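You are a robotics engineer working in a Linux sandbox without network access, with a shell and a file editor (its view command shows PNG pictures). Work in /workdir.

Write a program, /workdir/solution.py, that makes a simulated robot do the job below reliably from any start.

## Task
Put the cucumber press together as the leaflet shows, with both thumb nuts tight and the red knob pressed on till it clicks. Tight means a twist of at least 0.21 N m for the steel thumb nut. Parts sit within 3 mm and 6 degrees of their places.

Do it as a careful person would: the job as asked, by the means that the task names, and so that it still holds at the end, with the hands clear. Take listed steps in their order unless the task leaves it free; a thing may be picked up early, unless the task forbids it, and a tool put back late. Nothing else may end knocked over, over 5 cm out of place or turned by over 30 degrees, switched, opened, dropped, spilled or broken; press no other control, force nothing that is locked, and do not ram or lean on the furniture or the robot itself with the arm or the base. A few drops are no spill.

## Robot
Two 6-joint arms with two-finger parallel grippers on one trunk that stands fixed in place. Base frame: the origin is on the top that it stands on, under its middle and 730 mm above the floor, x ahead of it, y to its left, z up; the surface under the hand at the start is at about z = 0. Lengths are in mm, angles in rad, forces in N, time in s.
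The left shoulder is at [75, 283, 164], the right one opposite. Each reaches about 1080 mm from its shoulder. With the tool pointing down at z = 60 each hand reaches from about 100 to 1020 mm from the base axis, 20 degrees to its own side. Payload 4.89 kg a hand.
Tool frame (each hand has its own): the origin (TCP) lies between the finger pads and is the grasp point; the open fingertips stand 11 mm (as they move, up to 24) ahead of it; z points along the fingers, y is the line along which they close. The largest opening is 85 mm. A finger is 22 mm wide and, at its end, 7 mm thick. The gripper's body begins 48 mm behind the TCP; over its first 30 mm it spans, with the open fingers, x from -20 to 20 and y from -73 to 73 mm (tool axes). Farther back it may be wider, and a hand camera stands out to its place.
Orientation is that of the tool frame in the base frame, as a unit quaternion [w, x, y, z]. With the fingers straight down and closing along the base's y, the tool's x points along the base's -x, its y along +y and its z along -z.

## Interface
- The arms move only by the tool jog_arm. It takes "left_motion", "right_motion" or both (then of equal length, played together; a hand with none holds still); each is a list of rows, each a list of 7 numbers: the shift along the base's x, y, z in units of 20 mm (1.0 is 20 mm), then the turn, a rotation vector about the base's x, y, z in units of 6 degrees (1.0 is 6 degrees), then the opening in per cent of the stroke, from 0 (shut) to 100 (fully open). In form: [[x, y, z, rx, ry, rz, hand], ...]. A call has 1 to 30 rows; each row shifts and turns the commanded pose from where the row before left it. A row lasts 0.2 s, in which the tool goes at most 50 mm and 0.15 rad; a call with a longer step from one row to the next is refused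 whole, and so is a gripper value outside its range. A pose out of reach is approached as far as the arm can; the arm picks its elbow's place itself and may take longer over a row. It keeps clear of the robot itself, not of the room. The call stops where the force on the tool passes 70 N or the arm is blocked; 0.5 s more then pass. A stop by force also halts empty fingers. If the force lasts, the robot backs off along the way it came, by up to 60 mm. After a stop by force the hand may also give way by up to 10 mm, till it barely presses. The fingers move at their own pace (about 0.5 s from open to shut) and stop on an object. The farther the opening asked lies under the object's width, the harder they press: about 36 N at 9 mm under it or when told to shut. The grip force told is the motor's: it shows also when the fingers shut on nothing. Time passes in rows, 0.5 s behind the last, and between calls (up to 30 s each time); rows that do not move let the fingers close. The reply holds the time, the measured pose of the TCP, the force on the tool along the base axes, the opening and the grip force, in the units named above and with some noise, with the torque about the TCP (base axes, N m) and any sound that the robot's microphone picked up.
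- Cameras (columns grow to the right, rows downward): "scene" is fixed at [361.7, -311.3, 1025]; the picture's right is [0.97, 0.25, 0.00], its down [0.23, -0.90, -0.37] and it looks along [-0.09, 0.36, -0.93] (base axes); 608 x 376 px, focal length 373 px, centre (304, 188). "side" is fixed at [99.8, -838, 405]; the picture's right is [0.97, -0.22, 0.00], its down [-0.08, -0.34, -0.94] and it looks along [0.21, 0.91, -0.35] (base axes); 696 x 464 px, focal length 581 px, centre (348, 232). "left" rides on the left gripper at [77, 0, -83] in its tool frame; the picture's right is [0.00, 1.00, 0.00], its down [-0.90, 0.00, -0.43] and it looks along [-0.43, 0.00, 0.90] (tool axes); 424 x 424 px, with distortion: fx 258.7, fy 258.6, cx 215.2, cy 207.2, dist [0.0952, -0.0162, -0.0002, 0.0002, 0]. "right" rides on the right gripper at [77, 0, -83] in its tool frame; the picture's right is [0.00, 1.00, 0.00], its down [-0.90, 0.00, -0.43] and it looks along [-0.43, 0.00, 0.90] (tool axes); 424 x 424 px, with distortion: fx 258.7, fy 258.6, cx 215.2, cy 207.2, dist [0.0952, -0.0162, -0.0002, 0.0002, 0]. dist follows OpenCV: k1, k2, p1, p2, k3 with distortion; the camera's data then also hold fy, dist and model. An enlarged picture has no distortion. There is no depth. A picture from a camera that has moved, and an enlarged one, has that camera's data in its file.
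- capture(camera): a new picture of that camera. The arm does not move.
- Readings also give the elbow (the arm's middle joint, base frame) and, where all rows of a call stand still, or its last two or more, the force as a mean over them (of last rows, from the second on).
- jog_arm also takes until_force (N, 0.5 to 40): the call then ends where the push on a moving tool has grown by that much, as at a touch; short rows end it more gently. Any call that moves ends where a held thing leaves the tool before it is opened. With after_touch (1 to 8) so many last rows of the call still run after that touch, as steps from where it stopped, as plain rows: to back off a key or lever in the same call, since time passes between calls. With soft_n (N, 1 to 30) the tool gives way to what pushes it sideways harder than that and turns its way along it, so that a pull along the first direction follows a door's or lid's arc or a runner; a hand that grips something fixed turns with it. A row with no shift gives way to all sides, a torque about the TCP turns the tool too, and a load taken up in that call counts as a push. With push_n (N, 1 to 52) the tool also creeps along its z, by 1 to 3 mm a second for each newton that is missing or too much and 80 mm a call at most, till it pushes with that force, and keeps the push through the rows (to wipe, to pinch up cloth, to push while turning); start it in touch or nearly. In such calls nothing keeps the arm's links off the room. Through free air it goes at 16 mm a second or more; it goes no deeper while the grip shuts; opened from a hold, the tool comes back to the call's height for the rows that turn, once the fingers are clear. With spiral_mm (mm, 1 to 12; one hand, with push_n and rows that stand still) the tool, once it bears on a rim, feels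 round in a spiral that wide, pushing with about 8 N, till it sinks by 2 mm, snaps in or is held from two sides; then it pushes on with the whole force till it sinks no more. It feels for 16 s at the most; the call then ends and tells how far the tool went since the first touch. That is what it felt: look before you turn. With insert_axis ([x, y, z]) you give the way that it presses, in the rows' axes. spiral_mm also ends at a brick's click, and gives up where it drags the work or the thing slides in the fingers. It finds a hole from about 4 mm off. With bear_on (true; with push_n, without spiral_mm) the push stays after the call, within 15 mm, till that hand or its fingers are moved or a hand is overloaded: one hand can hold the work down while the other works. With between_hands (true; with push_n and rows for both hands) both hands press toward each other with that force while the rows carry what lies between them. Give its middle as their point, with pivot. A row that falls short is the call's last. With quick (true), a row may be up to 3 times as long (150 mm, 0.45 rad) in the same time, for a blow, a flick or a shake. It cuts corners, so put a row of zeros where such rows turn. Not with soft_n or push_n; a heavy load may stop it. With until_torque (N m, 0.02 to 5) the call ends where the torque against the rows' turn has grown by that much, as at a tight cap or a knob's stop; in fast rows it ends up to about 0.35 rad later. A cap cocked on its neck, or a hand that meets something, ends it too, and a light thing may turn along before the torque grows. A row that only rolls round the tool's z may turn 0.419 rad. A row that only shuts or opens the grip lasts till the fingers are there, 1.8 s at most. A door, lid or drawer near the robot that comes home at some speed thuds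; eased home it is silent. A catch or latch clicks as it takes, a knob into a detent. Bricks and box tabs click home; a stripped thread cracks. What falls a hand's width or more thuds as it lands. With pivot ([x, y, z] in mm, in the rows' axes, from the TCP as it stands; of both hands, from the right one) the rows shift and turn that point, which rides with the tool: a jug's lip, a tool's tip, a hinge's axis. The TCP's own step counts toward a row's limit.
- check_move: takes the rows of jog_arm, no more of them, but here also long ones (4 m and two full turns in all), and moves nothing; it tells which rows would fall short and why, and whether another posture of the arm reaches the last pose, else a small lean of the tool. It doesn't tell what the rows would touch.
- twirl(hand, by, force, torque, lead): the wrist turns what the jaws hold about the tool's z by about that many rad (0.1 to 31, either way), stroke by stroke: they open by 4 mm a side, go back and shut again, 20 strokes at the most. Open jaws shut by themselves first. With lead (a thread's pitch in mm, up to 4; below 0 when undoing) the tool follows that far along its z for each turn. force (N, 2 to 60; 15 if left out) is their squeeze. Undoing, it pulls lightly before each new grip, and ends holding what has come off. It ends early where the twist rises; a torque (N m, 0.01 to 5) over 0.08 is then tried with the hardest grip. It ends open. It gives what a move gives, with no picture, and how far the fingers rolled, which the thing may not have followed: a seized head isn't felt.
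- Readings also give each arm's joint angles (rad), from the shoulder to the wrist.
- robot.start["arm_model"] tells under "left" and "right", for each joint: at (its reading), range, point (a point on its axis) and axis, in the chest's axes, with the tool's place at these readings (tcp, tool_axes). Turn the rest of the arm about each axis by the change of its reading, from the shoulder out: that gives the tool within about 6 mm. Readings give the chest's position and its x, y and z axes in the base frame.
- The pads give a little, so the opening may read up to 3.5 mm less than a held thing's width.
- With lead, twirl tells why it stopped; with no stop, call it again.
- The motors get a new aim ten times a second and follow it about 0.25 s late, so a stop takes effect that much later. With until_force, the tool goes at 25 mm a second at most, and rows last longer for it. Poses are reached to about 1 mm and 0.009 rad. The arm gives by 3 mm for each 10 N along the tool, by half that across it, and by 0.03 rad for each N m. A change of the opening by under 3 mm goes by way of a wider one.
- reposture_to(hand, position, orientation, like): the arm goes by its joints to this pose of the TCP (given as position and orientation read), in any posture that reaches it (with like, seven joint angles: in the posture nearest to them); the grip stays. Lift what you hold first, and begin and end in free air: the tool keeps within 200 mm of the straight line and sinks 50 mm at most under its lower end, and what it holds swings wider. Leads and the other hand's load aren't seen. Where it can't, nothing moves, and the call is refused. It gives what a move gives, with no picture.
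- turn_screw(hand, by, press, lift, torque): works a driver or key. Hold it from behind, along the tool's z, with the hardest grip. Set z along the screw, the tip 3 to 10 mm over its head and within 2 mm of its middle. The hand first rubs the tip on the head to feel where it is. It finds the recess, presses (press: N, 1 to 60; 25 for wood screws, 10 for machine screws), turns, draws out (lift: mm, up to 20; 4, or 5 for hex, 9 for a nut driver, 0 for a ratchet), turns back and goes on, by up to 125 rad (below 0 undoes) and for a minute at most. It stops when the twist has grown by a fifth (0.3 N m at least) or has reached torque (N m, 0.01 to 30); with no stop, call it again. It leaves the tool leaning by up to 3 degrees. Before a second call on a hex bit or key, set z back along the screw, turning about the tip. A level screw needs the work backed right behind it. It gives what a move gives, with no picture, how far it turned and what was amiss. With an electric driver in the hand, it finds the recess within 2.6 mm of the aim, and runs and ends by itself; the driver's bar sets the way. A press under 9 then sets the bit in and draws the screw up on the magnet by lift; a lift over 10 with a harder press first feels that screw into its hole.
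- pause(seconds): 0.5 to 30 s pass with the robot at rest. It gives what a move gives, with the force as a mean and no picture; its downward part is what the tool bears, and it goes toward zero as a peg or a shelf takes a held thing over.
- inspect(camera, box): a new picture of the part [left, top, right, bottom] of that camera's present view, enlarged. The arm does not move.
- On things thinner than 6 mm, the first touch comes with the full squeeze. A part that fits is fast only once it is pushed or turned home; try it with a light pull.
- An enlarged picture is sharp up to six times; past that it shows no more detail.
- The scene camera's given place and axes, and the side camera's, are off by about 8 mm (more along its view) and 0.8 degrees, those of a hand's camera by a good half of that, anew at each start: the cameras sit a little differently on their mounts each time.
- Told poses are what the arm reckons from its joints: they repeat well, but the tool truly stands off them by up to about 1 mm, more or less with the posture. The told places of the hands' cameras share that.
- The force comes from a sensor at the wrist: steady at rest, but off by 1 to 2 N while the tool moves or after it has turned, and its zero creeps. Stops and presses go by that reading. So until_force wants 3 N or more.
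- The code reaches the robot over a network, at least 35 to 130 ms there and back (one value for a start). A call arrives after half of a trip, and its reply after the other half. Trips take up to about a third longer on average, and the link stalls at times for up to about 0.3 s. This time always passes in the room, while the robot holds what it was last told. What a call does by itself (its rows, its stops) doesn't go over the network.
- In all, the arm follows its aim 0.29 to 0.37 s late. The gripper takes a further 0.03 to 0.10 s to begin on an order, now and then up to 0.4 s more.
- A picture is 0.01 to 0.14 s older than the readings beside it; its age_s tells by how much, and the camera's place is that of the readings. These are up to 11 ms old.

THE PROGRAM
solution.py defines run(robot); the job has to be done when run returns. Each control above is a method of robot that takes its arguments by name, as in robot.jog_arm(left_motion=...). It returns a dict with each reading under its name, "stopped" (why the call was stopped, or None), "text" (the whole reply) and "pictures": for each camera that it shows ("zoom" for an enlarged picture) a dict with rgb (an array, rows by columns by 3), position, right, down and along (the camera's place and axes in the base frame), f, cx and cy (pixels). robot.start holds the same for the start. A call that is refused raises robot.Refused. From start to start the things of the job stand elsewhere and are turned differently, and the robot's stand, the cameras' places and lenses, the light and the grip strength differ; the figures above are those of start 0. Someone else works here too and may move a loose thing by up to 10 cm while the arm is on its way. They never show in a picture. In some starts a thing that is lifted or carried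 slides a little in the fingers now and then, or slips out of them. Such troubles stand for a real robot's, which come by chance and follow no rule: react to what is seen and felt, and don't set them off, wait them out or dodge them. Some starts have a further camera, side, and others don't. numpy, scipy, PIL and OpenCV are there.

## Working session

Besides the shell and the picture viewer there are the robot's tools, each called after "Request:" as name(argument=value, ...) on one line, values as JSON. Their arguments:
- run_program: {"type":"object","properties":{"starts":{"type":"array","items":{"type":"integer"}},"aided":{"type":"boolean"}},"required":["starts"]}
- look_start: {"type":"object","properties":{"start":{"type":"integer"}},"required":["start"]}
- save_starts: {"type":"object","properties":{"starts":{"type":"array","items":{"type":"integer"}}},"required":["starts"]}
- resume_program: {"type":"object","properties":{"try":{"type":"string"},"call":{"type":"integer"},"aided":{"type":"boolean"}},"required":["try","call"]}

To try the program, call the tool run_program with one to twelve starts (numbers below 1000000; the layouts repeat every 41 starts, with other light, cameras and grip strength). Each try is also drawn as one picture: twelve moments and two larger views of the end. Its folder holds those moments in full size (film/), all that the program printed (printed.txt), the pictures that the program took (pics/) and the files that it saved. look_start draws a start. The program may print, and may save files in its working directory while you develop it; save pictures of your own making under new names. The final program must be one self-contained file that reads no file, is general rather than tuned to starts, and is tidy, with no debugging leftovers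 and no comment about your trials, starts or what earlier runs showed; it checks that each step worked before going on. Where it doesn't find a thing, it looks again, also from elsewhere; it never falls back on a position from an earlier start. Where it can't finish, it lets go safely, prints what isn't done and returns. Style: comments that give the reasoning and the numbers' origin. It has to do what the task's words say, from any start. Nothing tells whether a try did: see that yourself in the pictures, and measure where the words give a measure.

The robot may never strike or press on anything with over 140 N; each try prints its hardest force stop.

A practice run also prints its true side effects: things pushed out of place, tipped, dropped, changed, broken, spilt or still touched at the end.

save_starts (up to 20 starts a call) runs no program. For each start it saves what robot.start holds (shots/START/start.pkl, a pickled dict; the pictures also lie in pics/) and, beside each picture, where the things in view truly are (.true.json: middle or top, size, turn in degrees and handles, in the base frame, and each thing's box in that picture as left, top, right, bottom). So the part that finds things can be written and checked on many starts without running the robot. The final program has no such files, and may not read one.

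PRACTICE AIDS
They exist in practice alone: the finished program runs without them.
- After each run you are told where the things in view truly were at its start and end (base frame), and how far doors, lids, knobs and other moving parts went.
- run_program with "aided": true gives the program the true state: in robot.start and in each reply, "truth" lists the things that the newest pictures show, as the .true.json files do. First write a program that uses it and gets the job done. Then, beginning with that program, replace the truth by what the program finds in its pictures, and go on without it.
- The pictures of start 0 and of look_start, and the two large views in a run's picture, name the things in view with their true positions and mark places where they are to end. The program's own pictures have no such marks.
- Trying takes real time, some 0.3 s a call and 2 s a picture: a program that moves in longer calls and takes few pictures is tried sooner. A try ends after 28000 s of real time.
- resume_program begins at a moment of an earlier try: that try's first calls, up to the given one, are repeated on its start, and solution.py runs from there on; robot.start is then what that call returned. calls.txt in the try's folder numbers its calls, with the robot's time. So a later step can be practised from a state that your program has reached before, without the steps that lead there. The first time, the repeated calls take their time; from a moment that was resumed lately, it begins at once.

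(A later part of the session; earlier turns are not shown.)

```bash
cd /workdir && cat dev/src/a_head.py dev/src/b_parts.py
```

```text
"""Assemble the cucumber press."""
from dataclasses import dataclass
from functools import cached_property, partial
from itertools import product
from typing import NamedTuple

import cv2
import numpy as np
from scipy import ndimage
from scipy.optimize import least_squares
from scipy.spatial.transform import Rotation


# ---------------------------------------------------------------- geometry

def pose(place=(0, 0, 0), turn=(0, 0, 0)):
    """A 4 x 4 pose from a place and a rotation vector."""
    matrix = np.eye(4)
    matrix[:3, :3] = cv2.Rodrigues(np.array(turn, float))[0]
    matrix[:3, 3] = place
    return matrix


def upright(place, yaw=0.0):
    return pose(place, (0, 0, yaw))


def raised(frame, by):
    return pose((0, 0, by)) @ frame


def apply(frame, points):
    return np.asarray(points, float) @ frame[:3, :3].T + frame[:3, 3]


def turn_of(frame):
    return Rotation.from_matrix(frame[:3, :3]).as_rotvec()


def yaw_of(frame):
    """Heading of a frame, told by its y axis (for a tool, the line along which it closes)."""
    return np.arctan2(-frame[0, 1], frame[1, 1])


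def tilt_of(frame):
    return np.arccos(np.clip(frame[2, 2], -1, 1))


def blend(start, goal, share):
    """The pose at a share of the straight way from one pose to another."""
    place = start[:3, 3]
    return pose(place + share * (goal[:3, 3] - place), share * turn_of(goal @ inv(start))) @ pose(-place) @ start


def apart(one, other):
    """The level distance between two poses."""
    return norm((one - other)[:2, 3])


def distinct(frames):
    """The poses without those that repeat an earlier one's place."""
    kept = []
    for frame in frames:
        if all(apart(frame, other) > 20 for other in kept):
            kept.append(frame)
    return kept


def wrap(angle):
    return (angle + np.pi) % (2 * np.pi) - np.pi


def heading(angle):
    return np.stack([np.cos(angle), np.sin(angle), np.zeros_like(angle)], -1)


def angles(count, span=2 * np.pi):
    return np.arange(count) * span / count


def around(frame, *radii):
    """A pose, and six more on each of some level circles round it."""
    return [frame, *(pose(shift) @ frame for radius in radii for shift in radius * heading(angles(6)))]


def grid(xs, ys, zs=(0,)):
    return np.stack(np.meshgrid(xs, ys, zs), -1).reshape(-1, 3).astype(float)


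inv = np.linalg.inv
norm = np.linalg.norm


# ------------------------------------------------------------------- parts

# A tint is a set of weights on log R, log G and log B, so that the strength and the colour of
# the light drop out of its steps. Each edge names tints of which one is higher inside than outside.
STEEL, NOT_STEEL = (-0.65, 0.0, 1.0), (0.65, 0.0, -1.0)
GREEN, RED = (-1.0, 1.0, 0.0), (1.0, -1.0, 0.0)
BRIGHT, DARK = (0.15, 0.2, 0.25), (-0.15, -0.2, -0.25)
YELLOW = (0.0, 1.1, -0.6)


def rings(*circles, x=0.0):
    """Points on level circles, each given as (radius, height)."""
    return np.concatenate([r * heading(angles(48)) + (x, 0, z) for r, z in circles])


def slab(length, width, *heights):
    return grid((-length / 2, length / 2), (-width / 2, width / 2), heights)


def joined(*pieces):
    """A turned shape with steps: convex pieces, each given as the same number of circles."""
    return np.stack([rings(*circles) for circles in pieces])


def middle_of(points):
    return points.reshape(-1, 3).mean(0)


@dataclass(eq=False)
class Part:
    """A part in its own frame: z up from the middle of its foot, x along a bar."""
    name: str
    edges: list                 # each: points whose outline shows in a picture, then its tints
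    body: np.ndarray            # points whose convex hull holds the part
    details: tuple = ()         # edges that show only from close by
    falls: tuple = ()           # each: a tilt at which it may rest after a fall, then the edges that show
    hue: tuple = (0.0, -0.1)    # log R/G and log B/G of its surface
    bar: bool = False           # oblong, so that its heading matters
    rests: tuple = (0,)         # heights at which its foot may lie, the usual one first
    width: float = 0            # where it is gripped
    tips: float = 0             # height of the fingertips over its foot in that grip
    waist: float = 0            # height at which it is gripped when it has fallen over
    seat: float = 0             # height of its foot once it is put on the press
    entry: float = 0            # height of its foot where it first can touch the press
    floor: float = 0            # how low the fingertips may go beside it there

    @property
    def height(self):
        return self.body[:, 2].max()

    @property
    def close_edges(self):
        """Its edges against any ground: before other steel, only the brightness steps."""
        return [(*edge, BRIGHT, DARK) for edge in (*self.edges, *self.details)]

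    @cached_property
    def lies(self):
        """The ways it may rest on the table, upright first."""
        return [Lie(self, 0, *self.edges), *(Lie(self, *fall) for fall in self.falls)]


class Lie:
    """A part at rest at some tilt, in a frame that stands upright on the table under its middle."""

    def __init__(self, part, tilt, *edges):
        turn = pose(turn=(tilt, 0, 0) if part.bar else (0, tilt, 0))
        origin = (*apply(turn, middle_of(edges[0][0]))[:2], apply(turn, part.body)[:, 2].min())
        self.part, self.tilt = part, tilt
        self.pose = inv(pose(origin)) @ turn    # of the part in that frame
        self.body = apply(self.pose, part.body)
        self.edges = [(apply(self.pose, points), *tints) for points, *tints in edges]
        self.details = () if tilt else part.details
        self.oblong = part.bar or 0 < tilt < np.pi
        # The share of its outline that has to show. Steel on its side mirrors the table, so half may be missing.
        self.proof = 0.58 if tilt in (0, np.pi) else 0.45 if STEEL in edges[0][1:] else 0.75
        self.headings = angles(30, np.pi) if part.bar else angles(36 if self.oblong else 1)


# Sizes are those of the parts as measured in enlarged pictures. The posts stand 120 mm apart on
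# a plate 12 mm thick; each has a collar up to 52, a column up to 129 and an M8 stud up to 153.
# The seats follow from stacking the parts on these. Each grip is as deep as the table allows,
# so that a part that slides by some millimetres is still held.
POSTS = (-60.0, 60.0)
STUD_TOP = 153.0
NUT_HOME = 139.0    # the top of the yoke
LEAD = 1.25         # pitch of an M8 thread
SIDE, HEAD = np.pi / 2, np.pi       # the tilts of a part on its side and on its head

PLATE = np.concatenate([slab(169.4, 105, 3, 9), slab(165, 109.2, 3, 9), slab(166, 106, 0.4, 11.6)])
STUDS = [(rings((3.2, STUD_TOP), x=x), STEEL, BRIGHT, DARK) for x in POSTS]
BASE = Part('base', [(PLATE, STEEL)], PLATE, hue=(-0.3, -0.2), bar=True)

BOWL = rings((26, 0), (28, 2), (28, 25.5)), YELLOW
CUP = Part('juice cup', [BOWL], rings((28, 0), (28, 26)), [(rings((25, 25.5)), DARK)], [(SIDE, BOWL), (HEAD, BOWL)],
           hue=(0.25, -1.0), width=56, tips=7, waist=14, seat=12, entry=18, floor=20)

SHELF = Part('shelf', [(slab(152, 56, 6), STEEL), (rings((18.5, 6)), NOT_STEEL, DARK),
                       *[(rings((7.75, 6), x=x), NOT_STEEL, DARK) for x in POSTS]], slab(152, 56, 0, 6),
             bar=True, rests=(12, 0), width=56, tips=-7, seat=52, entry=STUD_TOP, floor=47)

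RIM, SIEVE = (rings((29, 16), (29, 26)), STEEL), (rings((24, 32)), STEEL)
FUNNEL = joined([(6, 0), (18, 11), (18, 32)], [(29, 16), (29, 21), (29, 26)]), STEEL, BRIGHT
STRAINER = Part('strainer', [RIM, SIEVE], rings((6, 0), (29, 16), (29, 26), (24, 32)), (),
                [(np.arctan2(16, 23), RIM, SIEVE), (SIDE, FUNNEL), (HEAD, RIM)],
                width=58, tips=14, waist=21, seat=42, entry=58, floor=59)

TUBE = rings((29, 0), (29, 60))
BARREL = Part('barrel', [(rings((28.7, 60)), STEEL), (rings((26, 58.5)), DARK)], TUBE, (),
              [(SIDE, (TUBE, STEEL, BRIGHT))], width=58, tips=30, waist=30, seat=68, entry=74)

PIN = [(rings(*circles), STEEL, BRIGHT, DARK) for circles in ([(3.2, 94)], [(3.2, 94), (4.8, 92)], [(7, 81)])]
STAMP = joined([(23.5, 0), (25.5, 2), (25.5, 13.5)], [(6.5, 12), (6.5, 45), (6.5, 82)]), STEEL, BRIGHT
PLUNGER = Part('plunger', [(rings((25.5, 2), (25.4, 12.5)), STEEL)], rings((25.5, 0), (25.5, 14), (5, 94)), PIN,
               [(np.arctan2(80, -20), STAMP)], width=14, tips=57, waist=45, seat=74, entry=128, floor=129)

BEAM = slab(152, 34, 0, 10), GREEN
BORES = [(rings((radius, 10), x=x), RED) for x, radius in ((-60, 4.75), (0, 7.6), (60, 4.75))]
YOKE = Part('yoke', [BEAM], BEAM[0], BORES, [(SIDE, BEAM)],
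            hue=(-0.3, -0.2), bar=True, rests=(12, 0), width=34, tips=-3, seat=129, entry=168, floor=129)

KNURL = joined([(10, 0), (10, 6)], [(14.5, 5), (14.5, 16)]), STEEL, BRIGHT, DARK
NUT = Part('thumb nut', [(rings((13.7, 16)), STEEL), (rings((4.3, 16)), DARK)], rings((10, 0), (15, 5), (15, 16)), (),
           [(SIDE, KNURL), (HEAD, (rings((13.7, 5)), STEEL), (rings((4.5, 0.5)), DARK))],
           width=30, tips=3, waist=10, seat=147, entry=STUD_TOP)

DOME = rings((11, 0), (21, 6), (21, 18), (17.5, 23), (8.5, 26)), RED
KNOB = Part('knob', [DOME], DOME[0], (), [(SIDE, DOME), (HEAD, DOME, (rings((5.5, 0.5)), DARK))],
            hue=(1.05, -0.1), width=42, tips=3, waist=13, seat=157, entry=168)
```

```bash
cd /workdir && cat dev/src/d_arm.py
```

```text
# -------------------------------------------------------------------- arms

DOWN = np.diag([-1.0, 1.0, -1.0, 1.0])      # the tool pointing down at heading 0
LENS = np.array([[0, -0.903, -0.43, 77], [1, 0, 0, 0], [0, -0.43, 0.903, -83], [0, 0, 0, 1]])   # in the tool frame
CRUISE = 225.0      # a TCP height at which the fingers clear the finished press, 183 mm high
ALOFT = 295.0       # one at which they clear the leaflet too, 265 mm high
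ELBOW_ROOM = 490.0  # the y up to which an elbow keeps off the wall on the left


class Setback(Exception):
    """A step did not go as meant."""


def fingertip(width):
    """How far the fingertips stand ahead of the TCP: they swing on links 57.5 mm long."""
    return np.sqrt(57.5 ** 2 - (width / 2 - 5.5) ** 2) - 33


def finger(width, side, margin=0.0):
    """Points that outline a finger and its links, in the tool frame."""
    tip, half = fingertip(width), width / 2
    levels = ((11, half + 7, tip), (11, half + 14, tip - 10), (14, half + 20, tip - 37), (20, 73, -48))
    return np.concatenate([grid((-x - margin, 0, x + margin), (side * half, side * (y + margin)), (z,))
                           for x, y, z in levels])


def hand(width, margin):
    """Points on the fingers, the camera, the plug opposite it, the gripper's body and the wrist."""
    ys = (-12 - margin, 12 + margin)
    body = [(38 + margin, z) for z in (-100, -125, -150)] + [(55 + margin, z) for z in (-190, -240, -290)]
    return np.concatenate([finger(width, -1, margin), finger(width, 1, margin), rings(*body)[::4],
                           grid((62, 80, 95 + margin), ys, (-80, -115)), grid((-55 - margin,), ys, (-86, -125))])


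def line(start, goal, step):
    """Poses along a straight way, at most `step` mm and just under a row's 0.15 rad apart."""
    count = int(max(norm((goal - start)[:3, 3]) / step, norm(turn_of(goal @ inv(start))) / 0.145)) + 1
    return [blend(start, goal, share) for share in np.arange(1, count + 1) / count]


def helix(start, by, sink=0.0):
    """Poses along a roll about the tool's axis, at most 0.4 rad apart; a positive roll tightens."""
    shares = np.linspace(0, 1, int(abs(by) / 0.4) + 2)[1:]
    return [start @ upright((0, 0, share * sink), share * by) for share in shares]


class Posture(NamedTuple):
    wrist: np.ndarray   # level offset of the wrist from the shoulder
    swing: float        # heading of the arm's plane
    span: float         # from the shoulder to the forearm's end
    leftmost: float     # y of the elbow or of the forearm's end
    end: np.ndarray     # place of the forearm's end


class Arm:
    def __init__(self, robot, name, readings):
        self.robot, self.name, self.readings = robot, name, readings
        self.side = 1 if name == 'left' else -1
        self.shoulder = np.add(robot.start['arm_model'][name]['point'][0], robot.start['chest position'])
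        self.camera = Camera()
        self.outmost = np.pi    # how far it may swing out to its own side
        self.aim = self.tool    # the commanded pose, from which rows count
        self.opening = 85.0     # of the fingers while they are empty
        self.clicked = False    # whether a click has been heard since this was last reset
        self.part = None        # what it holds
        self.grip = None        # that part's pose in the tool frame

    def call(self, control, **arguments):
        try:
            reply = getattr(self.robot, control)(**arguments)
        except self.robot.Refused as refusal:
            raise Setback(f'the robot refused a call ({refusal})') from refusal
        self.readings.update(reply)
        self.clicked |= any(sound in reply['text'].partition('heard')[2] for sound in ('snap', 'click'))
        return reply

    def read(self, what):
        return np.array(self.readings[f'{self.name}_{what}'])

    @property
    def tool(self):
        return pose(self.read('position'), Rotation.from_quat(np.roll(self.read('orientation'), -1)).as_rotvec())

    def posture(self, tool):
        """How the arm stands for a pose. Its links are 425 and 392 mm long; its wrist, 242 mm behind
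        the TCP, is set off by 134 mm to the side and by 100 mm across the tool."""
        wrist = apply(tool, (0, 0, -242)) - self.shoulder
        swing = np.arctan2(wrist[1], wrist[0]) + self.side * np.arcsin(134 / max(norm(wrist[:2]), 134))
        lean = np.arctan2(tool[:3, 2] @ heading(swing), -tool[2, 2])
        out, up = wrist @ heading(swing) - 100 * np.cos(lean), wrist[2] - 100 * np.sin(lean)
        span = np.hypot(out, up)
        rise = np.arctan2(up, out) + np.arccos(min((425 ** 2 + span ** 2 - 392 ** 2) / (850 * span), 1))
        leftmost = self.shoulder[1] + max(425 * np.cos(rise) * np.sin(swing), out * np.sin(swing))
        return Posture(wrist * (1, 1, 0), swing, span, leftmost, self.shoulder + out * heading(swing) + (0, 0, up))

    def links(self, tool):
        """Points on the axes from the forearm's end to the wrist. The housings reach 60 mm from them."""
        posture = self.posture(tool)
        corner = posture.end - 134 * self.side * heading(posture.swing + np.pi / 2)
        return np.concatenate([np.linspace(corner, end, 4) for end in (posture.end, apply(tool, (0, 0, -242)))])

    def strain(self, tool):
        """How awkward a pose is: under 1 it is easy, from 100 on it is ruled out."""
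        wrist, swing, span, leftmost, (_, _, lowest) = self.posture(tool)
        near, roll = norm(wrist), abs(wrap(yaw_of(tool) - swing))
        # Stretched, folded up, rolled to the wrist's stop at 3.05 rad, or sweeping over the things.
        if span > 808 or near < 215 or roll > 2.9 or lowest < 130 or self.side * swing > self.outmost + 0.01:
            return 100.0
        # The cost grows toward those limits. The right arm has no wall beside it, so it wins a tie.
        return (max(span - 770, 0) / 20 + max(270 - near, 0) / 20 + max(roll - 2.5, 0) + 0.03 * roll
                + max(170 - lowest, 0) / 20 + max(leftmost - ELBOW_ROOM, 0) / 4 + 0.2 * (self.side > 0))

    def rows(self, frames):
        rows, last = [], self.aim
        for frame in frames:
            shift, turn = (frame - last)[:3, 3] / 20, np.degrees(turn_of(frame @ inv(last))) / 6
            rows.append([*shift.tolist(), *turn.tolist(), 0 if self.part else self.opening / 0.85])
            last = frame
        return rows

    def can_follow(self, frames):
        sparse = [frames[index] for index in np.unique(np.linspace(0, len(frames) - 1, 30, dtype=int))]
        return 'fall short' not in self.call('check_move', **{self.name + '_motion': self.rows(sparse)})['text']

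    def follow(self, frames, **options):
        """Pass through the poses, a row for each. False if the arm was stopped on the way."""
        for first in range(0, len(frames), 30):
            start, chunk = self.aim, frames[first:first + 30]
            reply = self.call('jog_arm', **{self.name + '_motion': self.rows(chunk)}, **options)
            self.aim = chunk[-1]
            if "row's line" in reply['text']:
                # A touch leaves the command on its line, as far along as the tool got.
                way = (self.aim - start)[:3, 3]
                self.aim = blend(start, self.aim, np.clip((self.tool - start)[:3, 3] @ way / (way @ way + 1e-6), 0, 1))
            elif reply['stopped'] or 'out of reach' in reply['text']:
                self.aim = self.tool
            if self.part and self.read('width') < self.part.width / 2:
                name, self.part = self.part.name, None
                raise Setback(f'the {name} slipped out of the hand')
            if reply['stopped'] or norm((self.aim - chunk[-1])[:3, 3]) > 5:
                return False
        return True

    def move(self, goal, step=25, **options):
        return self.follow(line(self.aim, goal, step), **options)

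    def open_to(self, width):
        self.opening = float(np.clip(width, 0, 85))
        self.call('jog_arm', **{self.name + '_motion': [[0] * 6 + [self.opening / 0.85]]})

    def mind(self, places):
        """Keep the shoulder off tall things. Its housing juts 210 mm inward, 62 mm to either side at their height."""
        offsets = [(place - self.shoulder)[:2] for place in places]
        self.outmost = min([np.arctan2(self.side * y, x) + np.arccos(62 / max(np.hypot(x, y), 62))
                            for x, y in offsets if np.hypot(x, y) < 220], default=np.pi)

    def within_reach(self, tool):
        """The pose, drawn toward the shoulder, away from it or round it as far as the arm needs."""
        for _ in range(4):
            out, swing, span, leftmost, _ = self.posture(tool)
            # A hand that comes close to its shoulder sends the elbow back, toward the wall.
            cramped = max(250 - norm(out), 1.3 * (leftmost - ELBOW_ROOM) * (swing < 0), 0)
            turn = upright((0, 0, 0), self.side * min(self.outmost - self.side * swing, 0))
            tool = pose(apply(turn, out) * (1 + (cramped - max(span - 800, 0)) / norm(out)) - out) @ tool
        return tool

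    def route(self, goal, height, via=()):
        """Up to `height`, across and down to the goal, without the wrist passing its stop."""
        ends = [self.within_reach(raised(end, max(height - end[2, 3], 0))) for end in (self.aim, goal)]
        rolls = [wrap(yaw_of(end) - self.posture(end).swing) for end in ends]
        leans = [turn_of(upright((0, 0, 0), -yaw_of(end)) @ end @ DOWN) for end in ends]
        corners = np.array([ends[0][:3, 3], *via, ends[1][:3, 3]])
        across = []
        for share in np.linspace(0, 1, 201):
            place = [np.interp(share, np.linspace(0, 1, len(corners)), axis) for axis in corners.T]
            lean = pose(turn=leans[0] + share * (leans[1] - leans[0])) @ DOWN
            frame = upright(place, yaw_of(across[-1] if across else ends[0])) @ lean
            yaw = self.posture(self.within_reach(frame)).swing + rolls[0] + share * (rolls[1] - rolls[0])
            across.append(self.within_reach(upright(place, yaw) @ lean))
        pace = 30 if self.part else 40
        frames = line(self.aim, ends[0], pace)
        for frame in across:
            if norm((frame - frames[-1])[:3, 3]) > pace - 5 or norm(turn_of(frame @ inv(frames[-1]))) > 0.11:
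                frames += line(frames[-1], frame, 45)
        return frames + line(frames[-1], ends[1], pace) + line(ends[1], goal, pace)

    def way(self, goal, height):
        """A route to a pose that the arm can follow, straight or by the middle of the table; else None."""
        middle = np.array((400, (self.aim[1, 3] + goal[1, 3]) / 4, max(height, min(self.aim[2, 3], goal[2, 3]))))
        options = [(height, []), (height, [middle])]
        if not self.part:
            # Where the other arm is overhead, an empty hand may duck.
            options.append((CRUISE, np.minimum([self.aim[:3, 3], middle], (np.inf, np.inf, ALOFT - 20))))
        return next(filter(self.can_follow, (self.route(goal, *option) for option in options)), None)

    def travel(self, goal, height=CRUISE):
        """Go to a pose over the top of everything. False, with nothing moved, if there is no way."""
        frames = self.way(goal, height)
        if not frames:
            return False
        # A row at rest lets the arm settle, so that a picture agrees with the readings.
        if not self.follow(frames + [goal]):
            raise Setback(f'the {self.name} arm met something on its way')
        # Stops leave the command a little off where it is thought to be. The readings show
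        # that, but they also wander by half a millimetre, so they count only in part.
        self.aim = blend(goal, self.tool, 0.4)
        return True

    def park(self):
        """Up high and turned inward, where neither it nor its shoulder is in the other arm's way."""
        goal = upright(self.shoulder + (60, -290 * self.side, 530), -self.side) @ DOWN
        if norm((goal - self.tool)[:3, 3]) > 20 and not self.travel(goal, ALOFT):
            raise Setback(f'the {self.name} arm cannot get out of the way')

    def picture(self, box, held=False):
        """An enlarged picture, without the fingers; without the held part too, unless it is of that."""
        reply = self.call('inspect', camera=self.name, box=[int(side) for side in box])
        view = View(reply['pictures']['zoom'], self.camera)
        for side in (-1, 1):
            view.hide(apply(self.tool, finger(self.read('width'), side)))
        if self.part and not held:
            view.hide(apply(self.tool @ self.grip, self.part.body))
        return view

    def pixels(self, tool, points):
        """Where points show in the camera's whole picture, to a few pixels."""
        local = apply(inv(tool @ LENS @ self.camera.mount), points)
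        flat = local[:, :2] / np.maximum(local[:, 2:], 1)
        return (215, 207) + 259 * flat * (1 + 0.08 * np.minimum((flat ** 2).sum(1, keepdims=True), 2))

    def close_up(self, points, held=False):
        """An enlarged picture of these points."""
        pixels = np.clip(self.pixels(self.tool, points), 0, 424)
        half = np.clip(np.ptp(pixels, axis=0).max() / 2 + 18, 36, 212)
        middle = np.clip((pixels.min(0) + pixels.max(0)) / 2, half, 424 - half)
        return self.picture([*(middle - half), *(middle + half)], held)
```

```bash
cd /workdir && sed -n 1,330p dev/src/e_job.py
```

```text
# --------------------------------------------------------------------- job

TIGHT = 0.21                    # N m, as the task asks
WIDE = (40, 0, 390, 350)        # the part of a hand camera's picture that the gripper leaves free
MIDDLE = pose((300, 0, 0))      # of the table
ROOM = (495, 450, np.inf)       # up to here an upright hand keeps off the walls ahead and on the left
PRESS = (80, 32, 185)           # how far the posts and the parts on them reach from the middle of the base
ROD = (10, 10, 100)             # how far the plunger's rod reaches from the middle of its foot
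ASKEW = 0.11                    # rad; a part tilted by less is set straight by the pads or by its seat
# Leans of the hand, with the camera going up. At either end, the camera or the plug nears the table.
LEANS = (-0.72, -0.5, -0.3, -0.15, 0, 0.15, 0.3, 0.5, 0.72, 0.95, 1.12)


def play(part):
    """The freedom of a held part: it slides down between the pads, and a bar may pitch."""
    return (1, 0.5, 5, 0.01, 0.05, 0.01) if part.bar else (0.1, 0.3, 5, 0, 0, 0)


def squared(grip):
    """A part's pose in the tool frame once the pads have centred and squared it, unless it is too far askew for that."""
    if abs(grip[1, 2]) > ASKEW:
        return grip
    return pose(grip[:3, 3] * (1, 0, 1), (0, np.arctan2(grip[0, 2], grip[2, 2]), 0))


def leaning(place, yaw, lean):
    """A pose of the tool, leaning from straight down about the line along which it closes."""
    return upright(place, yaw) @ pose(turn=(0, lean, 0)) @ DOWN


def grips(part, frame):
    """Tool poses that grip a part in this pose, each with a cost for how far it is from the grip for assembly."""
    axis = frame[:3, 2]
    yaws = np.arctan2(frame[1, 0], frame[0, 0]) + angles(2) if part.bar else np.arctan2(axis[1], axis[0]) + angles(24)
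    # A fallen part is taken in the middle of the pads, 10 mm from their tips.
    height, depth = (part.tips, 0) if tilt_of(frame) < 1 else (part.waist, 10)
    for yaw, x in product(yaws, (0, -30, 30, -55, 55) if part.bar else (0,)):
        # The pads should close square to the part's axis; they hold it up to some 20 degrees off that.
        skew = 0 if part.bar or norm(axis[:2]) < ASKEW else abs(axis @ heading(yaw + np.pi / 2))
        along = np.arctan2(axis @ heading(yaw), 1 if part.bar else axis[2])
        for lean in {np.clip(along, LEANS[0], LEANS[-1]), *LEANS} if skew < 0.35 else ():
            tool = leaning(apply(frame, (x, 0, height)), yaw, lean) @ pose((0, 0, depth - fingertip(part.width)))
            tool = raised(tool, max(1.5 - apply(tool, finger(part.width, 1))[:, 2].min(), 0))
            # A grip that is not on the part's axis serves only to stand it somewhere else,
            # and no straighter than the hand can lean there.
            back = wrap(lean - along)
            left_over = abs(back - np.clip(back, LEANS[0], LEANS[-1]))
            yield 6 * (abs(back) > 0.01 or x != 0) + abs(x) / 20 + 5 * abs(lean) + 20 * left_over + 60 * skew, tool


def overlap(part, frame, tool):
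    """How far the fingertips reach below a part's top."""
    return apply(frame, part.body)[:, 2].max() - apply(tool, finger(part.width, 1))[:, 2].min()


class Job:
    def __init__(self, robot):
        readings = dict(robot.start)
        self.arms = [Arm(robot, name, readings) for name in ('right', 'left')]
        self.steps = [(part, 0.0) for part in (CUP, SHELF, STRAINER, BARREL, PLUNGER, YOKE)]
        self.steps += [(NUT, x) for x in POSTS] + [(KNOB, 0.0)]     # those of the leaflet that are still to do
        self.overview = []      # pictures that together show the whole table
        self.first = []         # the overview from before anything was moved
        self.tall = []          # places of loose things that are taller than pictures tell
        self.blocked = []       # grips at which the fingers have met something
        self.base = None        # pose of the press's base
        self.bias = None        # by how much the fit of the held part is off in its close-up

    # ---- looking

    def use(self, arm):
        """Make room for an arm."""
        for other in self.arms:
            if other is not arm:
                other.park()

    def survey(self, attempt):
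        """Picture the table from three places, which differ a little from one attempt to the next."""
        arm, shift = self.arms[0], (0, -40, 40)[attempt % 3]
        self.use(arm)
        arm.opening = 85.0
        self.overview = []
        for x, y, yaw in ((340, -250, -1.57), (300, 0, 1.57), (300, 290, 1.57)):
            if arm.travel(arm.within_reach(upright((x + shift, y + shift / 2, 410), yaw) @ DOWN), ALOFT):
                self.overview += [arm.picture(box) for box in ((0, 0, 260, 260), (164, 0, 424, 260))]
        self.mind_plunger()

    def mind_plunger(self):
        """Only the plunger is tall enough for a shoulder to sweep it, and its rod hardly shows."""
        self.tall = [frame[:3, 3] for frame in search(self.overview, PLUNGER)[:1]] if (PLUNGER, 0) in self.steps else []
        for arm in self.arms:
            arm.mind(self.tall)

    def look_pose(self, arm, spot, yaw, height):
        """The easiest pose at this heading with the camera about straight over a spot, and its cost."""
        over = upright((*spot[:2], height), yaw) @ pose((LENS[0, 3], 0, 0)) @ DOWN
        away = (over[:3, 3] - arm.shoulder) * (1, 1, 0)
        # Only by so much may the camera go past the spot before the held part or the hand hides it.
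        slack = LENS[0, 3] - (arm.part.body[:, 0].max() if arm.part else 20)
        options = []
        for by in (0, 30, 60, 90):
            tool = arm.within_reach(upright(np.minimum(over[:3, 3] + away / norm(away) * by, ROOM), yaw) @ DOWN)
            past = (inv(over) @ tool)[0, 3]
            options.append((arm.strain(tool) + apart(tool, over) / 25 + max(past - slack, 0) / 2, tool))
        return min(options, key=lambda option: option[0])

    def look_over(self, arm, spot, yaw, height=CRUISE):
        """Bring the camera over a spot, as near to that heading as it can go. False if it cannot get there."""
        options = [self.look_pose(arm, spot, yaw + turn, height) for turn in angles(16)]
        options.sort(key=lambda option: option[0] + 2 * abs(wrap(yaw_of(option[1]) - yaw)))
        return any(cost < 100 and arm.travel(tool, max(height, CRUISE)) for cost, tool in options)

    def suspects(self, part, trail):
        """Places where a part may lie, the likeliest first. `trail` is where a hand has lost it or left it, if any."""
        # The shoulders turn up in the pictures too.
        new = [frame for frame in newcomers(self.overview, self.first)
               if all(apart(frame, pose(arm.shoulder)) > 150 for arm in self.arms)]
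        new.sort(key=partial(apart, MIDDLE if trail is None else trail))
        close = [frame for frame in new[:2] if trail is not None and apart(frame, trail) < 120]
        seen = search(self.overview, part)
        loose = [frame for frame in seen if not self.on_plate(frame[:3, 3])]
        return distinct(close + loose[:3] + new[:5] + seen[:2])

    def locate(self, arm, lies, near, yaw):
        """Look closely at a place. Returns how a part lies there, that lie's pose and a wide view; else None."""
        radius = max(norm(lie.body[:, :2], axis=1).max() for lie in lies) + 10
        room = near[:3, 3] + rings((radius, 0), (radius, lies[0].part.height))
        # The camera sees little of what is behind it, so it steps back or aside, toward the open.
        asides = [upright(near[:3, 3], yaw) @ pose(step) for step in ((-160, 0, 0), (-50, 130, 0), (-50, -130, 0))]
        self.use(arm)
        arm.opening = 85.0
        views = [arm.close_up(room) for over in (min(asides, key=partial(apart, MIDDLE)), near)
                 if self.look_over(arm, over[:3, 3], yaw, ALOFT)]
        found = recognise(views[::-1], lies, near) if len(views) == 2 else None
        return found and (*found, arm.picture(WIDE))

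    def find_base(self, arm, x, ahead, yaw, height):
        """Locate the base, with the camera `ahead` of the point `x` on its long axis."""
        def places():
            yield self.base
            # It has been moved. Look for it from higher up and to either side, past what the hand holds.
            for aside in (180, -180):
                self.look_over(arm, self.base[:3, 3] + aside * heading(yaw + np.pi / 2) - 100 * heading(yaw), yaw, 400)
                yield from search([arm.picture(WIDE)], BASE)[:2]

        for rough in places():
            if norm((rough - self.base)[:2, 3]) > 150:
                continue
            # It looks the same from both ends, and the posts are to keep their names.
            rough = rough @ upright((0, 0, 0), np.pi * (rough[:3, 0] @ self.base[:3, 0] < 0))
            if not self.look_over(arm, apply(rough, (x, 0, 0)) + ahead * heading(yaw), yaw, height):
                continue
            view = arm.close_up(apply(rough, PLATE))
            view.hide(apply(raised(rough, SHELF.seat), 1.05 * SHELF.body))
            freedom = (10, 10, 0, 0, 0, 0.2)
            shifted, _ = fit([view], BASE.edges, rough, freedom, (10, 5, 2.5))
            base, share = best_fit([view], BASE.edges, [rough, shifted], freedom)
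            if share > 0.55:
                self.base = base
                return
        raise Setback('the base is not to be seen')

    def calibrate(self, arm):
        """Learn how a camera sits on its hand, from looks at one round part from all sides.

        Looks from opposite headings at two heights tell the sideways offset from the tilt;
        slanting looks give the offset along the view and the roll about it.
        """
        self.use(arm)
        arm.opening = 85.0
        easy = arm.shoulder[:2] + (300, -380 * arm.side)
        marks = [(part, frame) for part in (CUP, BARREL, NUT) for frame in search(self.overview, part)[:1]]
        for part, frame in sorted(marks, key=lambda mark: norm(mark[1][:2, 3] - easy)):
            middle, sights = middle_of(part.edges[0][0]), []
            for roll, height, ahead, aside in (
                    (-1.57, 400, 0, 0), (-1.57, 190, 0, 0), (-1.57, ALOFT, 260, 0), (0, ALOFT, 60, 190),
                    (0, ALOFT, 60, -190), (1.57, ALOFT, 260, 0), (1.57, 190, 0, 0), (1.57, 400, 0, 0)):
                yaw = arm.posture(frame @ DOWN).swing + roll
                if not self.look_over(arm, apply(upright(frame[:3, 3], yaw), (-ahead, aside, 0)), yaw, height):
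                    continue
                view = arm.close_up(apply(frame, 1.3 * part.body))
                fits = [fit([view], part.edges, rough, (15, 15, 15, 0, 0, 0), (6, 3, 2, 1, 1))
                        for rough in spot(view, part.lies[0])]
                seen, share = max(fits, key=lambda result: result[1], default=(None, 0))
                if share > 0.65:
                    sights.append((view, view.project(apply(seen, middle))))
                if not sights:
                    break
            if len(sights) >= 6 and np.sort(arm.camera.calibrate(sights, apply(frame, middle)))[-2] < 1.5:
                return
        raise Setback(f'the {arm.name} camera could not be calibrated')

    # ---- picking up

    def on_plate(self, points):
        return (abs(apply(inv(self.base), points)[..., :2]) < PLATE.max(0)[:2]).all(-1)

    def strain(self, arm, tool):
        """As the arm's own, but ruling out poses in which its wrist, which feels nothing, would meet something."""
        links = arm.links(tool)
        # The leaflet leans back by 0.6 mm for each in height, and no table shows behind its foot.
        feet = links * (1, 1, 0) + np.outer(70 - 0.6 * links[:, 2], (1, 0, 0))
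        met = (feet[:, 0] > 390) & occupied(self.overview, feet[:, None] + grid(range(0, 100, 10), (0,))).all(1)
        met |= (links > np.maximum(ROOM, tool[:3, 3]) + 40).any(1)
        met |= (abs(apply(inv(self.base), links)) < np.add(PRESS, 60)).all(-1)
        for place in self.tall:
            met |= (abs(links - place) < np.add(ROD, 60)).all(-1)
        return 100.0 if met.any() else arm.strain(tool)

    def risk(self, tool, opening, close=None):
        """A cost for the things that the hand may meet in this pose. A close view overrules the overview."""
        points = apply(tool, [hand(opening, margin) for margin in (2, 8, 16)])
        taken = occupied(self.overview, points)
        if close:
            taken = occupied([close], points, taken)
        # Most things are under 35 mm high. The press is known better, and its posts are too thin to show.
        likely = np.interp(points[..., 2], (30, 40, 100, 130), (1, 0.15, 0.15, 0.02))
        taken = np.where(self.on_plate(points), points[..., 2] < CUP.seat, taken)
        solid = (abs(apply(inv(self.base), points)) < PRESS).all(-1)
        for place in self.tall:
            solid |= (abs(points - place) < ROD).all(-1)
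        return (taken * likely + 3 * solid).sum(1) @ (1, 0.2, 0.07)

    def grasps(self, arm, part, frame, close=None):
        """Tool poses in which an arm may grip a part where it lies, with their costs, the best first."""
        options = []
        for cost, tool in grips(part, frame):
            cost += max(self.strain(arm, tool), arm.strain(raised(tool, 50)))
            cost += 15 * sum(apart(tool, other) < 15 and abs(tool[:3, 1] @ other[:3, 1]) > 0.98 for other in self.blocked)
            if cost < 100:
                cost += self.risk(tool, part.width + 16, close) + 0.1 * abs(wrap(yaw_of(tool) - yaw_of(arm.aim)))
                options.append((cost, tool))
        return sorted(options, key=lambda option: option[0])

    def examine(self, lies, near):
        """Look at a supposed part. Returns how it lies, that lie's pose, an arm and its grip on it; else None."""
        part, frame, arms, best, least = lies[0].part, near, list(self.arms), None, np.inf
        while True:
            # An arm grips only what its own camera has seen. The other looks too if it may do clearly better.
            hopes = [(*option, arm) for arm in arms for option in self.grasps(arm, part, frame)[:1]]
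            hope, tool, arm = min(hopes, key=lambda option: option[0], default=(np.inf, None, None))
            found = hope + 3 < least and self.locate(arm, lies, near, yaw_of(tool))
            if not found:
                return best
            lie, near, close = found
            frame = near @ lie.pose
            arms.remove(arm)
            for cost, tool in self.grasps(arm, part, frame, close)[:30]:
                if cost < least and arm.can_follow(arm.route(tool, CRUISE)):
                    best, least = (lie, near, arm, tool), cost

    def pick(self, lies, trail=None):
        """Find a part that lies in one of these ways and lift it; returns the arm that holds it."""
        part = lies[0].part
        found = next(filter(None, (self.examine(lies, near) for near in self.suspects(part, trail))), None)
        if not found:
            raise Setback(f'the {part.name} was not found within reach')
        lie, frame, arm, tool = found
        above = raised(tool, overlap(part, frame @ lie.pose, tool) + 12)
        self.use(arm)
        arm.opening = part.width + 16
        if not arm.travel(above):
            raise Setback(f'the {part.name} is out of reach')
        seen, share = fit([arm.close_up(apply(frame, lie.body))], lie.edges, frame, (10, 10, 0, 0, 0, 0.2 * lie.oblong))
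        if share < 0.35 or apart(seen, frame) > 3 + 5 * tilt_of(tool @ DOWN):
            raise Setback(f'the {part.name} has been moved')
        if part.bar and lie.tilt:
            self.topple(arm, apply(frame, lie.body))
            raise Setback(f'the {part.name} had to be laid flat first')
        self.grab(arm, part, frame @ lie.pose, tool)
        for view in self.overview + self.first:
            view.hide(apply(frame, lie.body))
        arm.move(above, 10)
        return arm

    def topple(self, arm, body):
        """Push over a bar that stands on its edge under the open fingers, toward the side with more room."""
        tool = raised(arm.aim, body[:, 2].max() - 8 - apply(arm.aim, finger(arm.opening, 1))[:, 2].min())
        # The finger starts 20 mm from the bar, which tips once its top has gone 10 mm.
        pushed = min((tool @ pose((0, y, 0)) for y in (-35, 35)), key=lambda end: self.risk(end, arm.opening))
        if arm.move(tool, 4, until_force=6):
            arm.move(pushed, 4, until_force=6)

    def grab(self, arm, part, frame, tool):
        """Lower the open fingers round a part and shut them."""
        if not (arm.move(raised(tool, 5), 4, until_force=6) and arm.move(tool, 2, until_force=6)):
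            if arm.tool[2, 3] > tool[2, 3] + 4:
                self.blocked.append(tool)
                raise Setback(f'the fingers met something beside the {part.name}')
            arm.move(raised(arm.aim, 1.5))
        arm.open_to(part.width + 4)
        grip = inv(arm.tool) @ frame
        arm.open_to(0)
        if abs(arm.read('width') - part.width) > 4:
            arm.open_to(part.width + 16)
            raise Setback(f'the {part.name} is not between the fingers')
        arm.grip = squared(grip)
        # Here its pose is known, so this close-up shows by how much such a fit is off.
        frame = arm.tool @ arm.grip
        seen, _ = fit([arm.close_up(apply(frame, part.body))], part.close_edges, frame, play(part), (2, 1.2, 0.8))
        arm.part, self.bias = part, inv(frame) @ seen

    def gauge(self, arm):
        """Measure anew how the held part sits in the fingers; returns its pose."""
        part, frame = arm.part, arm.tool @ arm.grip
        # It may be anywhere between the deepest grip and the fingertips.
        least, most = np.array([part.tips, part.height]) + fingertip(part.width) - arm.grip[2, 3]
        view = arm.close_up(apply(frame, np.concatenate([part.body, part.body - (0, 0, most)])), held=True)
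        pitches = (0, -0.06, 0.06, -0.12, 0.12, -0.2, 0.2) if part.bar else (0,)
        guesses = [raised(frame, -drop) @ pose(turn=(0, pitch, 0)) @ self.bias
                   for drop in (0, *np.arange(least, most - 1, 3)) for pitch in pitches]
        seen, share = best_fit([view], part.close_edges, guesses, play(part))
        seen = seen @ inv(self.bias)
        # Under 1.2 mm, a change is rather the fit's noise than a slide.
        moved = norm(apply(seen, part.body) - apply(frame, part.body), axis=1).max() > 1.2
        if share > 0.45 and moved and least - 3 < (frame - seen)[2, 3] < most:
            arm.grip = squared(inv(arm.tool) @ seen)
        return arm.tool @ arm.grip

    def let_go(self, arm):
        part, arm.part = arm.part, None
        arm.open_to(part.width + 12)
        arm.move(raised(arm.aim, overlap(part, arm.aim @ arm.grip, arm.aim) + 10), 12)

    def carry_height(self, arm):
        """A TCP height at which the held part clears the press by 25 mm."""
        return max(CRUISE, 195 + norm(arm.grip[:3, 3]))

    def set_down(self, arm):
        """Put the held part on a free spot that is easy to reach, as upright as the hand can lean."""
```

```bash
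cd /workdir && sed -n 331,630p dev/src/e_job.py
```

```text
        part = arm.part
        lean = np.arctan2(arm.grip[0, 2], -arm.grip[2, 2])
        if abs(lean) > 2:
            # From its head it takes two grips. Laid just on its side in between, it does not roll over again.
            lean -= np.sign(lean) * SIDE
        tool = leaning((0, 0, 0), 0, np.clip(lean, LEANS[0], LEANS[-1]))
        body = apply(tool @ arm.grip, part.body)
        lowest = min(body[:, 2].min(), apply(tool, hand(part.width, 0))[:, 2].min())
        tool = inv(pose((*middle_of(body)[:2], lowest))) @ tool
        spots = grid(np.arange(160, 431, 30), np.arange(-270, 271, 30))
        disc = np.concatenate([rings((radius, 0)) for radius in range(5, 126, 10)])
        # The wooden rests hardly show, but the first overview has the parts that lay on them.
        taken = occupied(self.overview, spots[:, None] + disc) | occupied(self.first, spots[:, None] + disc)
        rooms = np.where(taken, norm(disc, axis=1), 130).min(1) - part.body[:, 0].max()
        options = []
        for index, yaw in product(np.argsort(-rooms)[:40], angles(12)):
            goal = upright(spots[index], yaw) @ tool
            cost = self.strain(arm, goal) + self.arms[0].strain(upright(spots[index] + (0, 0, 30)) @ DOWN)
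            if cost < 100:
                options.append((cost + self.risk(goal, part.width + 12) + 200 / max(rooms[index], 1), goal))
        for _, goal in sorted(options, key=lambda option: option[0])[:60]:
            if arm.way(goal, self.carry_height(arm)) and arm.travel(raised(goal, 35), self.carry_height(arm)):
                arm.move(raised(goal, -4), 1.5, until_force=5)
                return self.let_go(arm)
        raise Setback(f'there is no room to set the {part.name} down')

    # ---- putting together

    def sight(self, arm, under, x):
        """The level place and the heading of a part on the press, or of the studs, from straight above."""
        frame = raised(self.base, under.seat)
        if under is BASE:
            edges = [STUDS[POSTS.index(x)]] if x else STUDS
            views = [arm.close_up(apply(frame, edge[0])) for edge in edges]
            freedom = (1.5, 1.5, 0.5, 0, 0, 0.02 * arm.part.bar)
        else:
            edges = PIN if under is PLUNGER else under.close_edges[:2]
            views = [arm.close_up(apply(frame, rings((30, under.height)) if under.bar else edges[0][0]))]
            freedom = (2, 2, 0.5, 0, 0, 0)
        seen, share = best_fit(views, edges, around(frame, 2, 4), freedom)
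        if share < 0.5:
            raise Setback(f'the seat of the {arm.part.name} is not to be seen')
        level = upright(seen[:3, 3] * (1, 1, 0), yaw_of(seen))
        if under is BASE:
            self.base = level
        return level @ pose((x, 0, 0))

    def seats(self, arm, x, yaw):
        """The poses to which the held part is to be lowered in turn, from a fresh look at what it goes onto."""
        part, height, ahead = arm.part, self.carry_height(arm), 0
        if part.bar:
            # Held crosswise and off to the side, a bar leaves both studs and the rod in view.
            height, ahead = ALOFT, 16
            yaw = min(yaw - np.pi / 2, yaw + np.pi / 2,
                      key=lambda yaw: self.look_pose(arm, self.base[:3, 3] + ahead * heading(yaw), yaw, height)[0])
        self.find_base(arm, x, ahead, yaw, height)
        under = {STRAINER: SHELF, BARREL: STRAINER, PLUNGER: BARREL, KNOB: PLUNGER}.get(part, BASE)
        seat = raised(self.sight(arm, under, x), part.seat)
        if part is not YOKE:
            return [seat]
        # The stack has play, so the yoke first catches the plunger's rod and then draws it between the studs.
        return [upright((*self.sight(arm, PLUNGER, x)[:2, 3], STUD_TOP - 0.5), yaw_of(seat)), seat]

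    def place(self, arm, x):
        """Carry the held part to the press and put it on."""
        part = arm.part
        if tilt_of(DOWN @ arm.grip) > ASKEW or abs(arm.grip[0, 3]) > 15:
            raise Setback(f'the {part.name} has to be stood up and gripped anew')
        # At 0.7 rad to the line of the posts, neither the knuckles nor the camera meet them.
        turns = angles(2) if part.bar else np.array((-0.7, 0.7, np.pi - 0.7, np.pi + 0.7))

        def tool(turn):
            return self.base @ upright((x, 0, part.seat), turn) @ inv(arm.grip)

        def strain(turn):
            look = self.look_pose(arm, tool(turn)[:3, 3], yaw_of(tool(turn)), self.carry_height(arm))[0]
            return max(arm.strain(tool(turn)), arm.strain(raised(tool(turn), 195 - part.seat))) + 0.3 * min(look, 5)

        turn = next((turn for turn in sorted(turns, key=strain) if strain(turn) < (4 if arm.side > 0 else 100)
                     and arm.way(tool(turn), self.carry_height(arm))), None)
        if turn is None:
            raise Setback(f'the {part.name} has to be set down for the other hand')
        seats = [seat @ upright((0, 0, 0), turn) for seat in self.seats(arm, x, yaw_of(self.base) + turn)]
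        if not arm.travel(raised(seats[0], part.entry + 22 - seats[0][2, 3]) @ inv(arm.grip), self.carry_height(arm)):
            raise Setback('the press is out of reach')
        for seat in seats:
            self.insert(arm, seat)
        self.let_go(arm)

    def insert(self, arm, seat):
        """Lower the held part onto its seat. Where it stands up on something, feel round for the way in."""
        part = arm.part
        for either in self.arms:
            either.clicked = False
        above = (self.gauge(arm) - seat)[2, 3]
        # The fits leave 0.5 to 0.75 mm of play and have chamfers, hence steps of 1.2 mm.
        for offset in [(0, 0, 0), (0, 0, 0), *(1.2 * heading(angles(6))), *(2.4 * heading(angles(6) + 0.5))]:
            home = pose(offset) @ seat @ inv(arm.grip)
            # Where the fingertips would land first, the part drops the last few millimetres by itself.
            lowest = max(part.floor + fingertip(part.width) - home[2, 3], -3)
            arm.move(raised(home, above), 2, until_force=8)
            if arm.move(raised(home, min(above, max(lowest, 0) + 8)), 3, until_force=8):
                arm.move(raised(home, lowest), 1.5, until_force=8)
            above = (self.gauge(arm) - seat)[2, 3]
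            if above < max(lowest, 0) + (6 if part is KNOB else 2):
                return
            arm.move(raised(arm.aim, 5), 2.5, until_force=10)
            above = (self.gauge(arm) - seat)[2, 3]
        arm.move(raised(arm.aim, part.entry - seat[2, 3] - above + 10), 3, until_force=10)
        raise Setback(f'the {part.name} does not go home')

    def seated(self, arm, part, x):
        """The pose of a part on the press, from a slanting look and one from above; None unless it is home."""
        seat, yaw, views = self.base @ pose((x, 0, part.seat)), yaw_of(arm.aim), []
        edges = PIN if part is PLUNGER else part.close_edges
        arm.opening = 85.0
        for aside in (110, 0):
            self.look_over(arm, seat[:3, 3] - aside * heading(yaw), yaw)
            views.append(arm.close_up(apply(seat, edges[0][0])))
        # A nut may be anywhere on its thread.
        drops = (0, 4, 8) if part is NUT else (0, -5, -10)
        frame, share = best_fit(views, edges, [guess for drop in drops for guess in around(raised(seat, -drop), 2)],
                                (3, 3, 5, 0.03, 0.03, 0.03 * part.bar) if part is not PLUNGER else (3, 3, 5, 0, 0, 0))
        off = (frame - seat)[:3, 3]
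        # The empty seat has edges too, but not in the part's colour.
        there = share > 0.6 and (STEEL in part.edges[0][1:] or support(views, part.edges, frame, [0]) > 0.25)
        home = norm(off[:2]) < 6 and off[2] < (6 if part is KNOB else 3) and tilt_of(frame) < 0.1
        return frame if there and home else None

    def reach_over(self, tool):
        """Bring an arm to an upright pose at whatever heading suits it; returns the arm."""
        for arm in self.arms:
            self.use(arm)
            for roll in (0, -0.8, 0.8, -1.6, 1.6):
                goal = upright(tool[:3, 3], arm.posture(tool).swing + roll) @ DOWN
                if arm.strain(goal) < 10 and arm.travel(goal):
                    return arm
        raise Setback('the press is out of reach')

    def tighten(self, nut):
        """Run a nut down its stud and tighten it."""
        reach = NUT.tips + fingertip(NUT.width)
        arm = self.reach_over(upright(nut[:3, 3] + (0, 0, reach + 25)) @ DOWN)
        arm.opening = NUT.width + 10
        middle = upright(nut[:3, 3] + (0, 0, reach), yaw_of(arm.aim)) @ DOWN
        if not arm.move(middle, 4, until_force=6):
            raise Setback('the fingers met something beside the thumb nut')
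        back, ahead = (next((by for by in (2.4, 1.8, 1.2, 0.6) if arm.can_follow(helix(middle, way * (by + 0.1)))), 0)
                       for way in (-1, 1))
        stroke = back + ahead
        if stroke < 1.2:
            raise Setback('there is no room to turn the thumb nut')
        sink, before = LEAD * stroke / (2 * np.pi), np.inf
        centre = yaw_of(middle) + (back - ahead) / 2

        def roll_to(end):
            frames = helix(arm.aim, end * stroke / 2 - wrap(centre - yaw_of(arm.aim)))
            arm.follow(frames + frames[-1:])

        roll_to(1)
        # The 8 mm of thread take 40 rad; it may take another turn to catch.
        for _ in range(int(50 / stroke) + 8):
            # Pictures from both ends of the way back show how far down the nut is, and whether the press has crept.
            views = [arm.close_up(apply(nut, NUT.body))]
            roll_to(-1)
            views.append(arm.close_up(apply(nut, NUT.body)))
            nut, share = fit(views, NUT.close_edges[:1], nut, (3, 3, 3, 0, 0, 0), (2.5, 1.5, 1, 0.8))
            if share < 0.4:
                raise Setback('the thumb nut is not on its stud')
            foot = max(nut[2, 3], NUT_HOME)
            arm.move(upright((*nut[:2, 3], foot + reach), yaw_of(middle) + back) @ DOWN, 3)
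            if before - nut[2, 3] > 0.3 * sink:
                # So light a grip slips on the nut once it bears, and cannot spin the press.
                arm.open_to(NUT.width - 3)
                arm.follow(helix(arm.aim, stroke, min(sink, foot - NUT_HOME)))
                arm.open_to(NUT.width + 10)
            elif self.twist(arm) >= TIGHT:
                arm.move(raised(arm.aim, 30), 12)
                if foot > NUT_HOME + 2.5:
                    raise Setback('the thumb nut binds before it is down')
                return
            else:
                roll_to(1)
            before = nut[2, 3]
        raise Setback('the thumb nut does not get tight')

    def twist(self, arm):
        """Turn the nut between the open fingers with the hardest grip; returns the twist that it stood."""
        # The sensor's zero shifts as the wrist rolls, so take it at both ends of the turn.
        step, count = 0.04, 29
        start = arm.aim
        arm.follow(helix(start, step * count))
        last = arm.read('moment')[2]
        arm.follow(helix(arm.aim, -step * count))
        zeros = np.linspace(arm.read('moment')[2], last, count + 1)[1:]
        arm.open_to(0)
        # The pads pass on most as they climb the nut's knurls, which come every 0.52 rad; the turn
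        # covers two of them. The readings chatter by 0.06 N m, so three are taken together. From
        # about 0.35 N m on the press would turn on the table, so 0.28 is enough.
        twists, best = [], 0.0
        for zero in zeros:
            arm.follow(helix(arm.aim, step))
            twists.append(arm.read('moment')[2] - zero)
            best = max(best, sum(twists[-3:]) / 3)
            if best > 0.28:
                break
        arm.open_to(NUT.width + 10)
        return best

    def press_knob(self, knob):
        """Push the knob home with the shut fingertips, harder each time until it has clicked."""
        tool = upright((*knob[:2, 3], KNOB.seat + KNOB.height + fingertip(0))) @ DOWN
        arm = self.reach_over(raised(tool, 25))
        arm.open_to(0)
        top = arm.aim
        for force in (15, 30, 40):
            arm.move(raised(top, -45), 1.5, until_force=force)
            arm.move(top, 8)
            if any(arm.clicked for arm in self.arms):
                return
        raise Setback('the knob has not clicked')

    # ---- the whole job

    def withdraw(self):
        """Hands empty, open and up."""
        for arm in self.arms:
            if arm.part:
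                self.set_down(arm)
            if arm.opening == 0:
                arm.open_to(10)
            # By way of the height at which it came, a hand leaves along the line on which it went down.
            for height in (CRUISE, ALOFT):
                rise = line(arm.aim, arm.within_reach(raised(arm.aim, height - arm.aim[2, 3])), 25)
                if arm.aim[2, 3] < height - 5 and arm.can_follow(rise):
                    arm.follow(rise)

    def prepare(self, attempt):
        """Look over the table, calibrate both hand cameras and find the base."""
        if not attempt:
            # The hands start close together, so each first draws back to its own side.
            for arm in self.arms:
                arm.move(raised(arm.aim, 420 - arm.aim[2, 3]), 40)
            for arm in sorted(self.arms, key=lambda arm: arm.side * arm.aim[1, 3]):
                arm.travel(upright((420, 280, 450) if arm.side > 0 else (400, -230, 420)) @ DOWN, 420)
        self.survey(attempt)
        self.first = self.overview
        for arm in self.arms:
            self.calibrate(arm)
        self.base = next(iter(search(self.overview, BASE)), None)
        if self.base is None:
            raise Setback('the base was not found')
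        self.find_base(self.arms[-1], 0, -40, yaw_of(self.arms[-1].aim), ALOFT)

    def fit_part(self, part, x, attempt):
        """One step of the leaflet. A later attempt begins with a fresh look at the table and the press."""
        frame = None
        trail = min((arm.aim for arm in self.arms), key=lambda tool: tool[2, 3])
        if attempt:
            self.survey(attempt)
            self.find_base(self.arms[0], 0, -40, yaw_of(self.arms[0].aim), ALOFT)
            frame = self.seated(self.arms[0], part, x)
        if frame is None:
            arm = self.pick(part.lies, trail) if attempt else self.pick(part.lies[:1])
            self.place(arm, x)
            frame = self.seated(arm, part, x)
        if frame is None:
            raise Setback(f'the {part.name} does not sit right')
        if part is NUT:
            self.tighten(upright(frame[:3, 3]))
        elif part is KNOB:
            self.press_knob(frame)

    def persist(self, step):
        """Try a step until it has worked, ten times at most."""
        for attempt in range(10):
            try:
                if attempt:
                    self.withdraw()
                step(attempt)
                return True
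            except Setback as setback:
                print(f'Setback: {setback}.')
        return False


def run(robot):
    job = Job(robot)
    if job.persist(job.prepare):
        while job.steps and job.persist(partial(job.fit_part, *job.steps[0])):
            job.steps.pop(0)
            job.mind_plunger()
    if not job.persist(lambda attempt: job.withdraw()):
        print('Not done: the hands are not clear.')
    if job.steps:
        print('Not done:', ', '.join(part.name for part, _ in job.steps))
```

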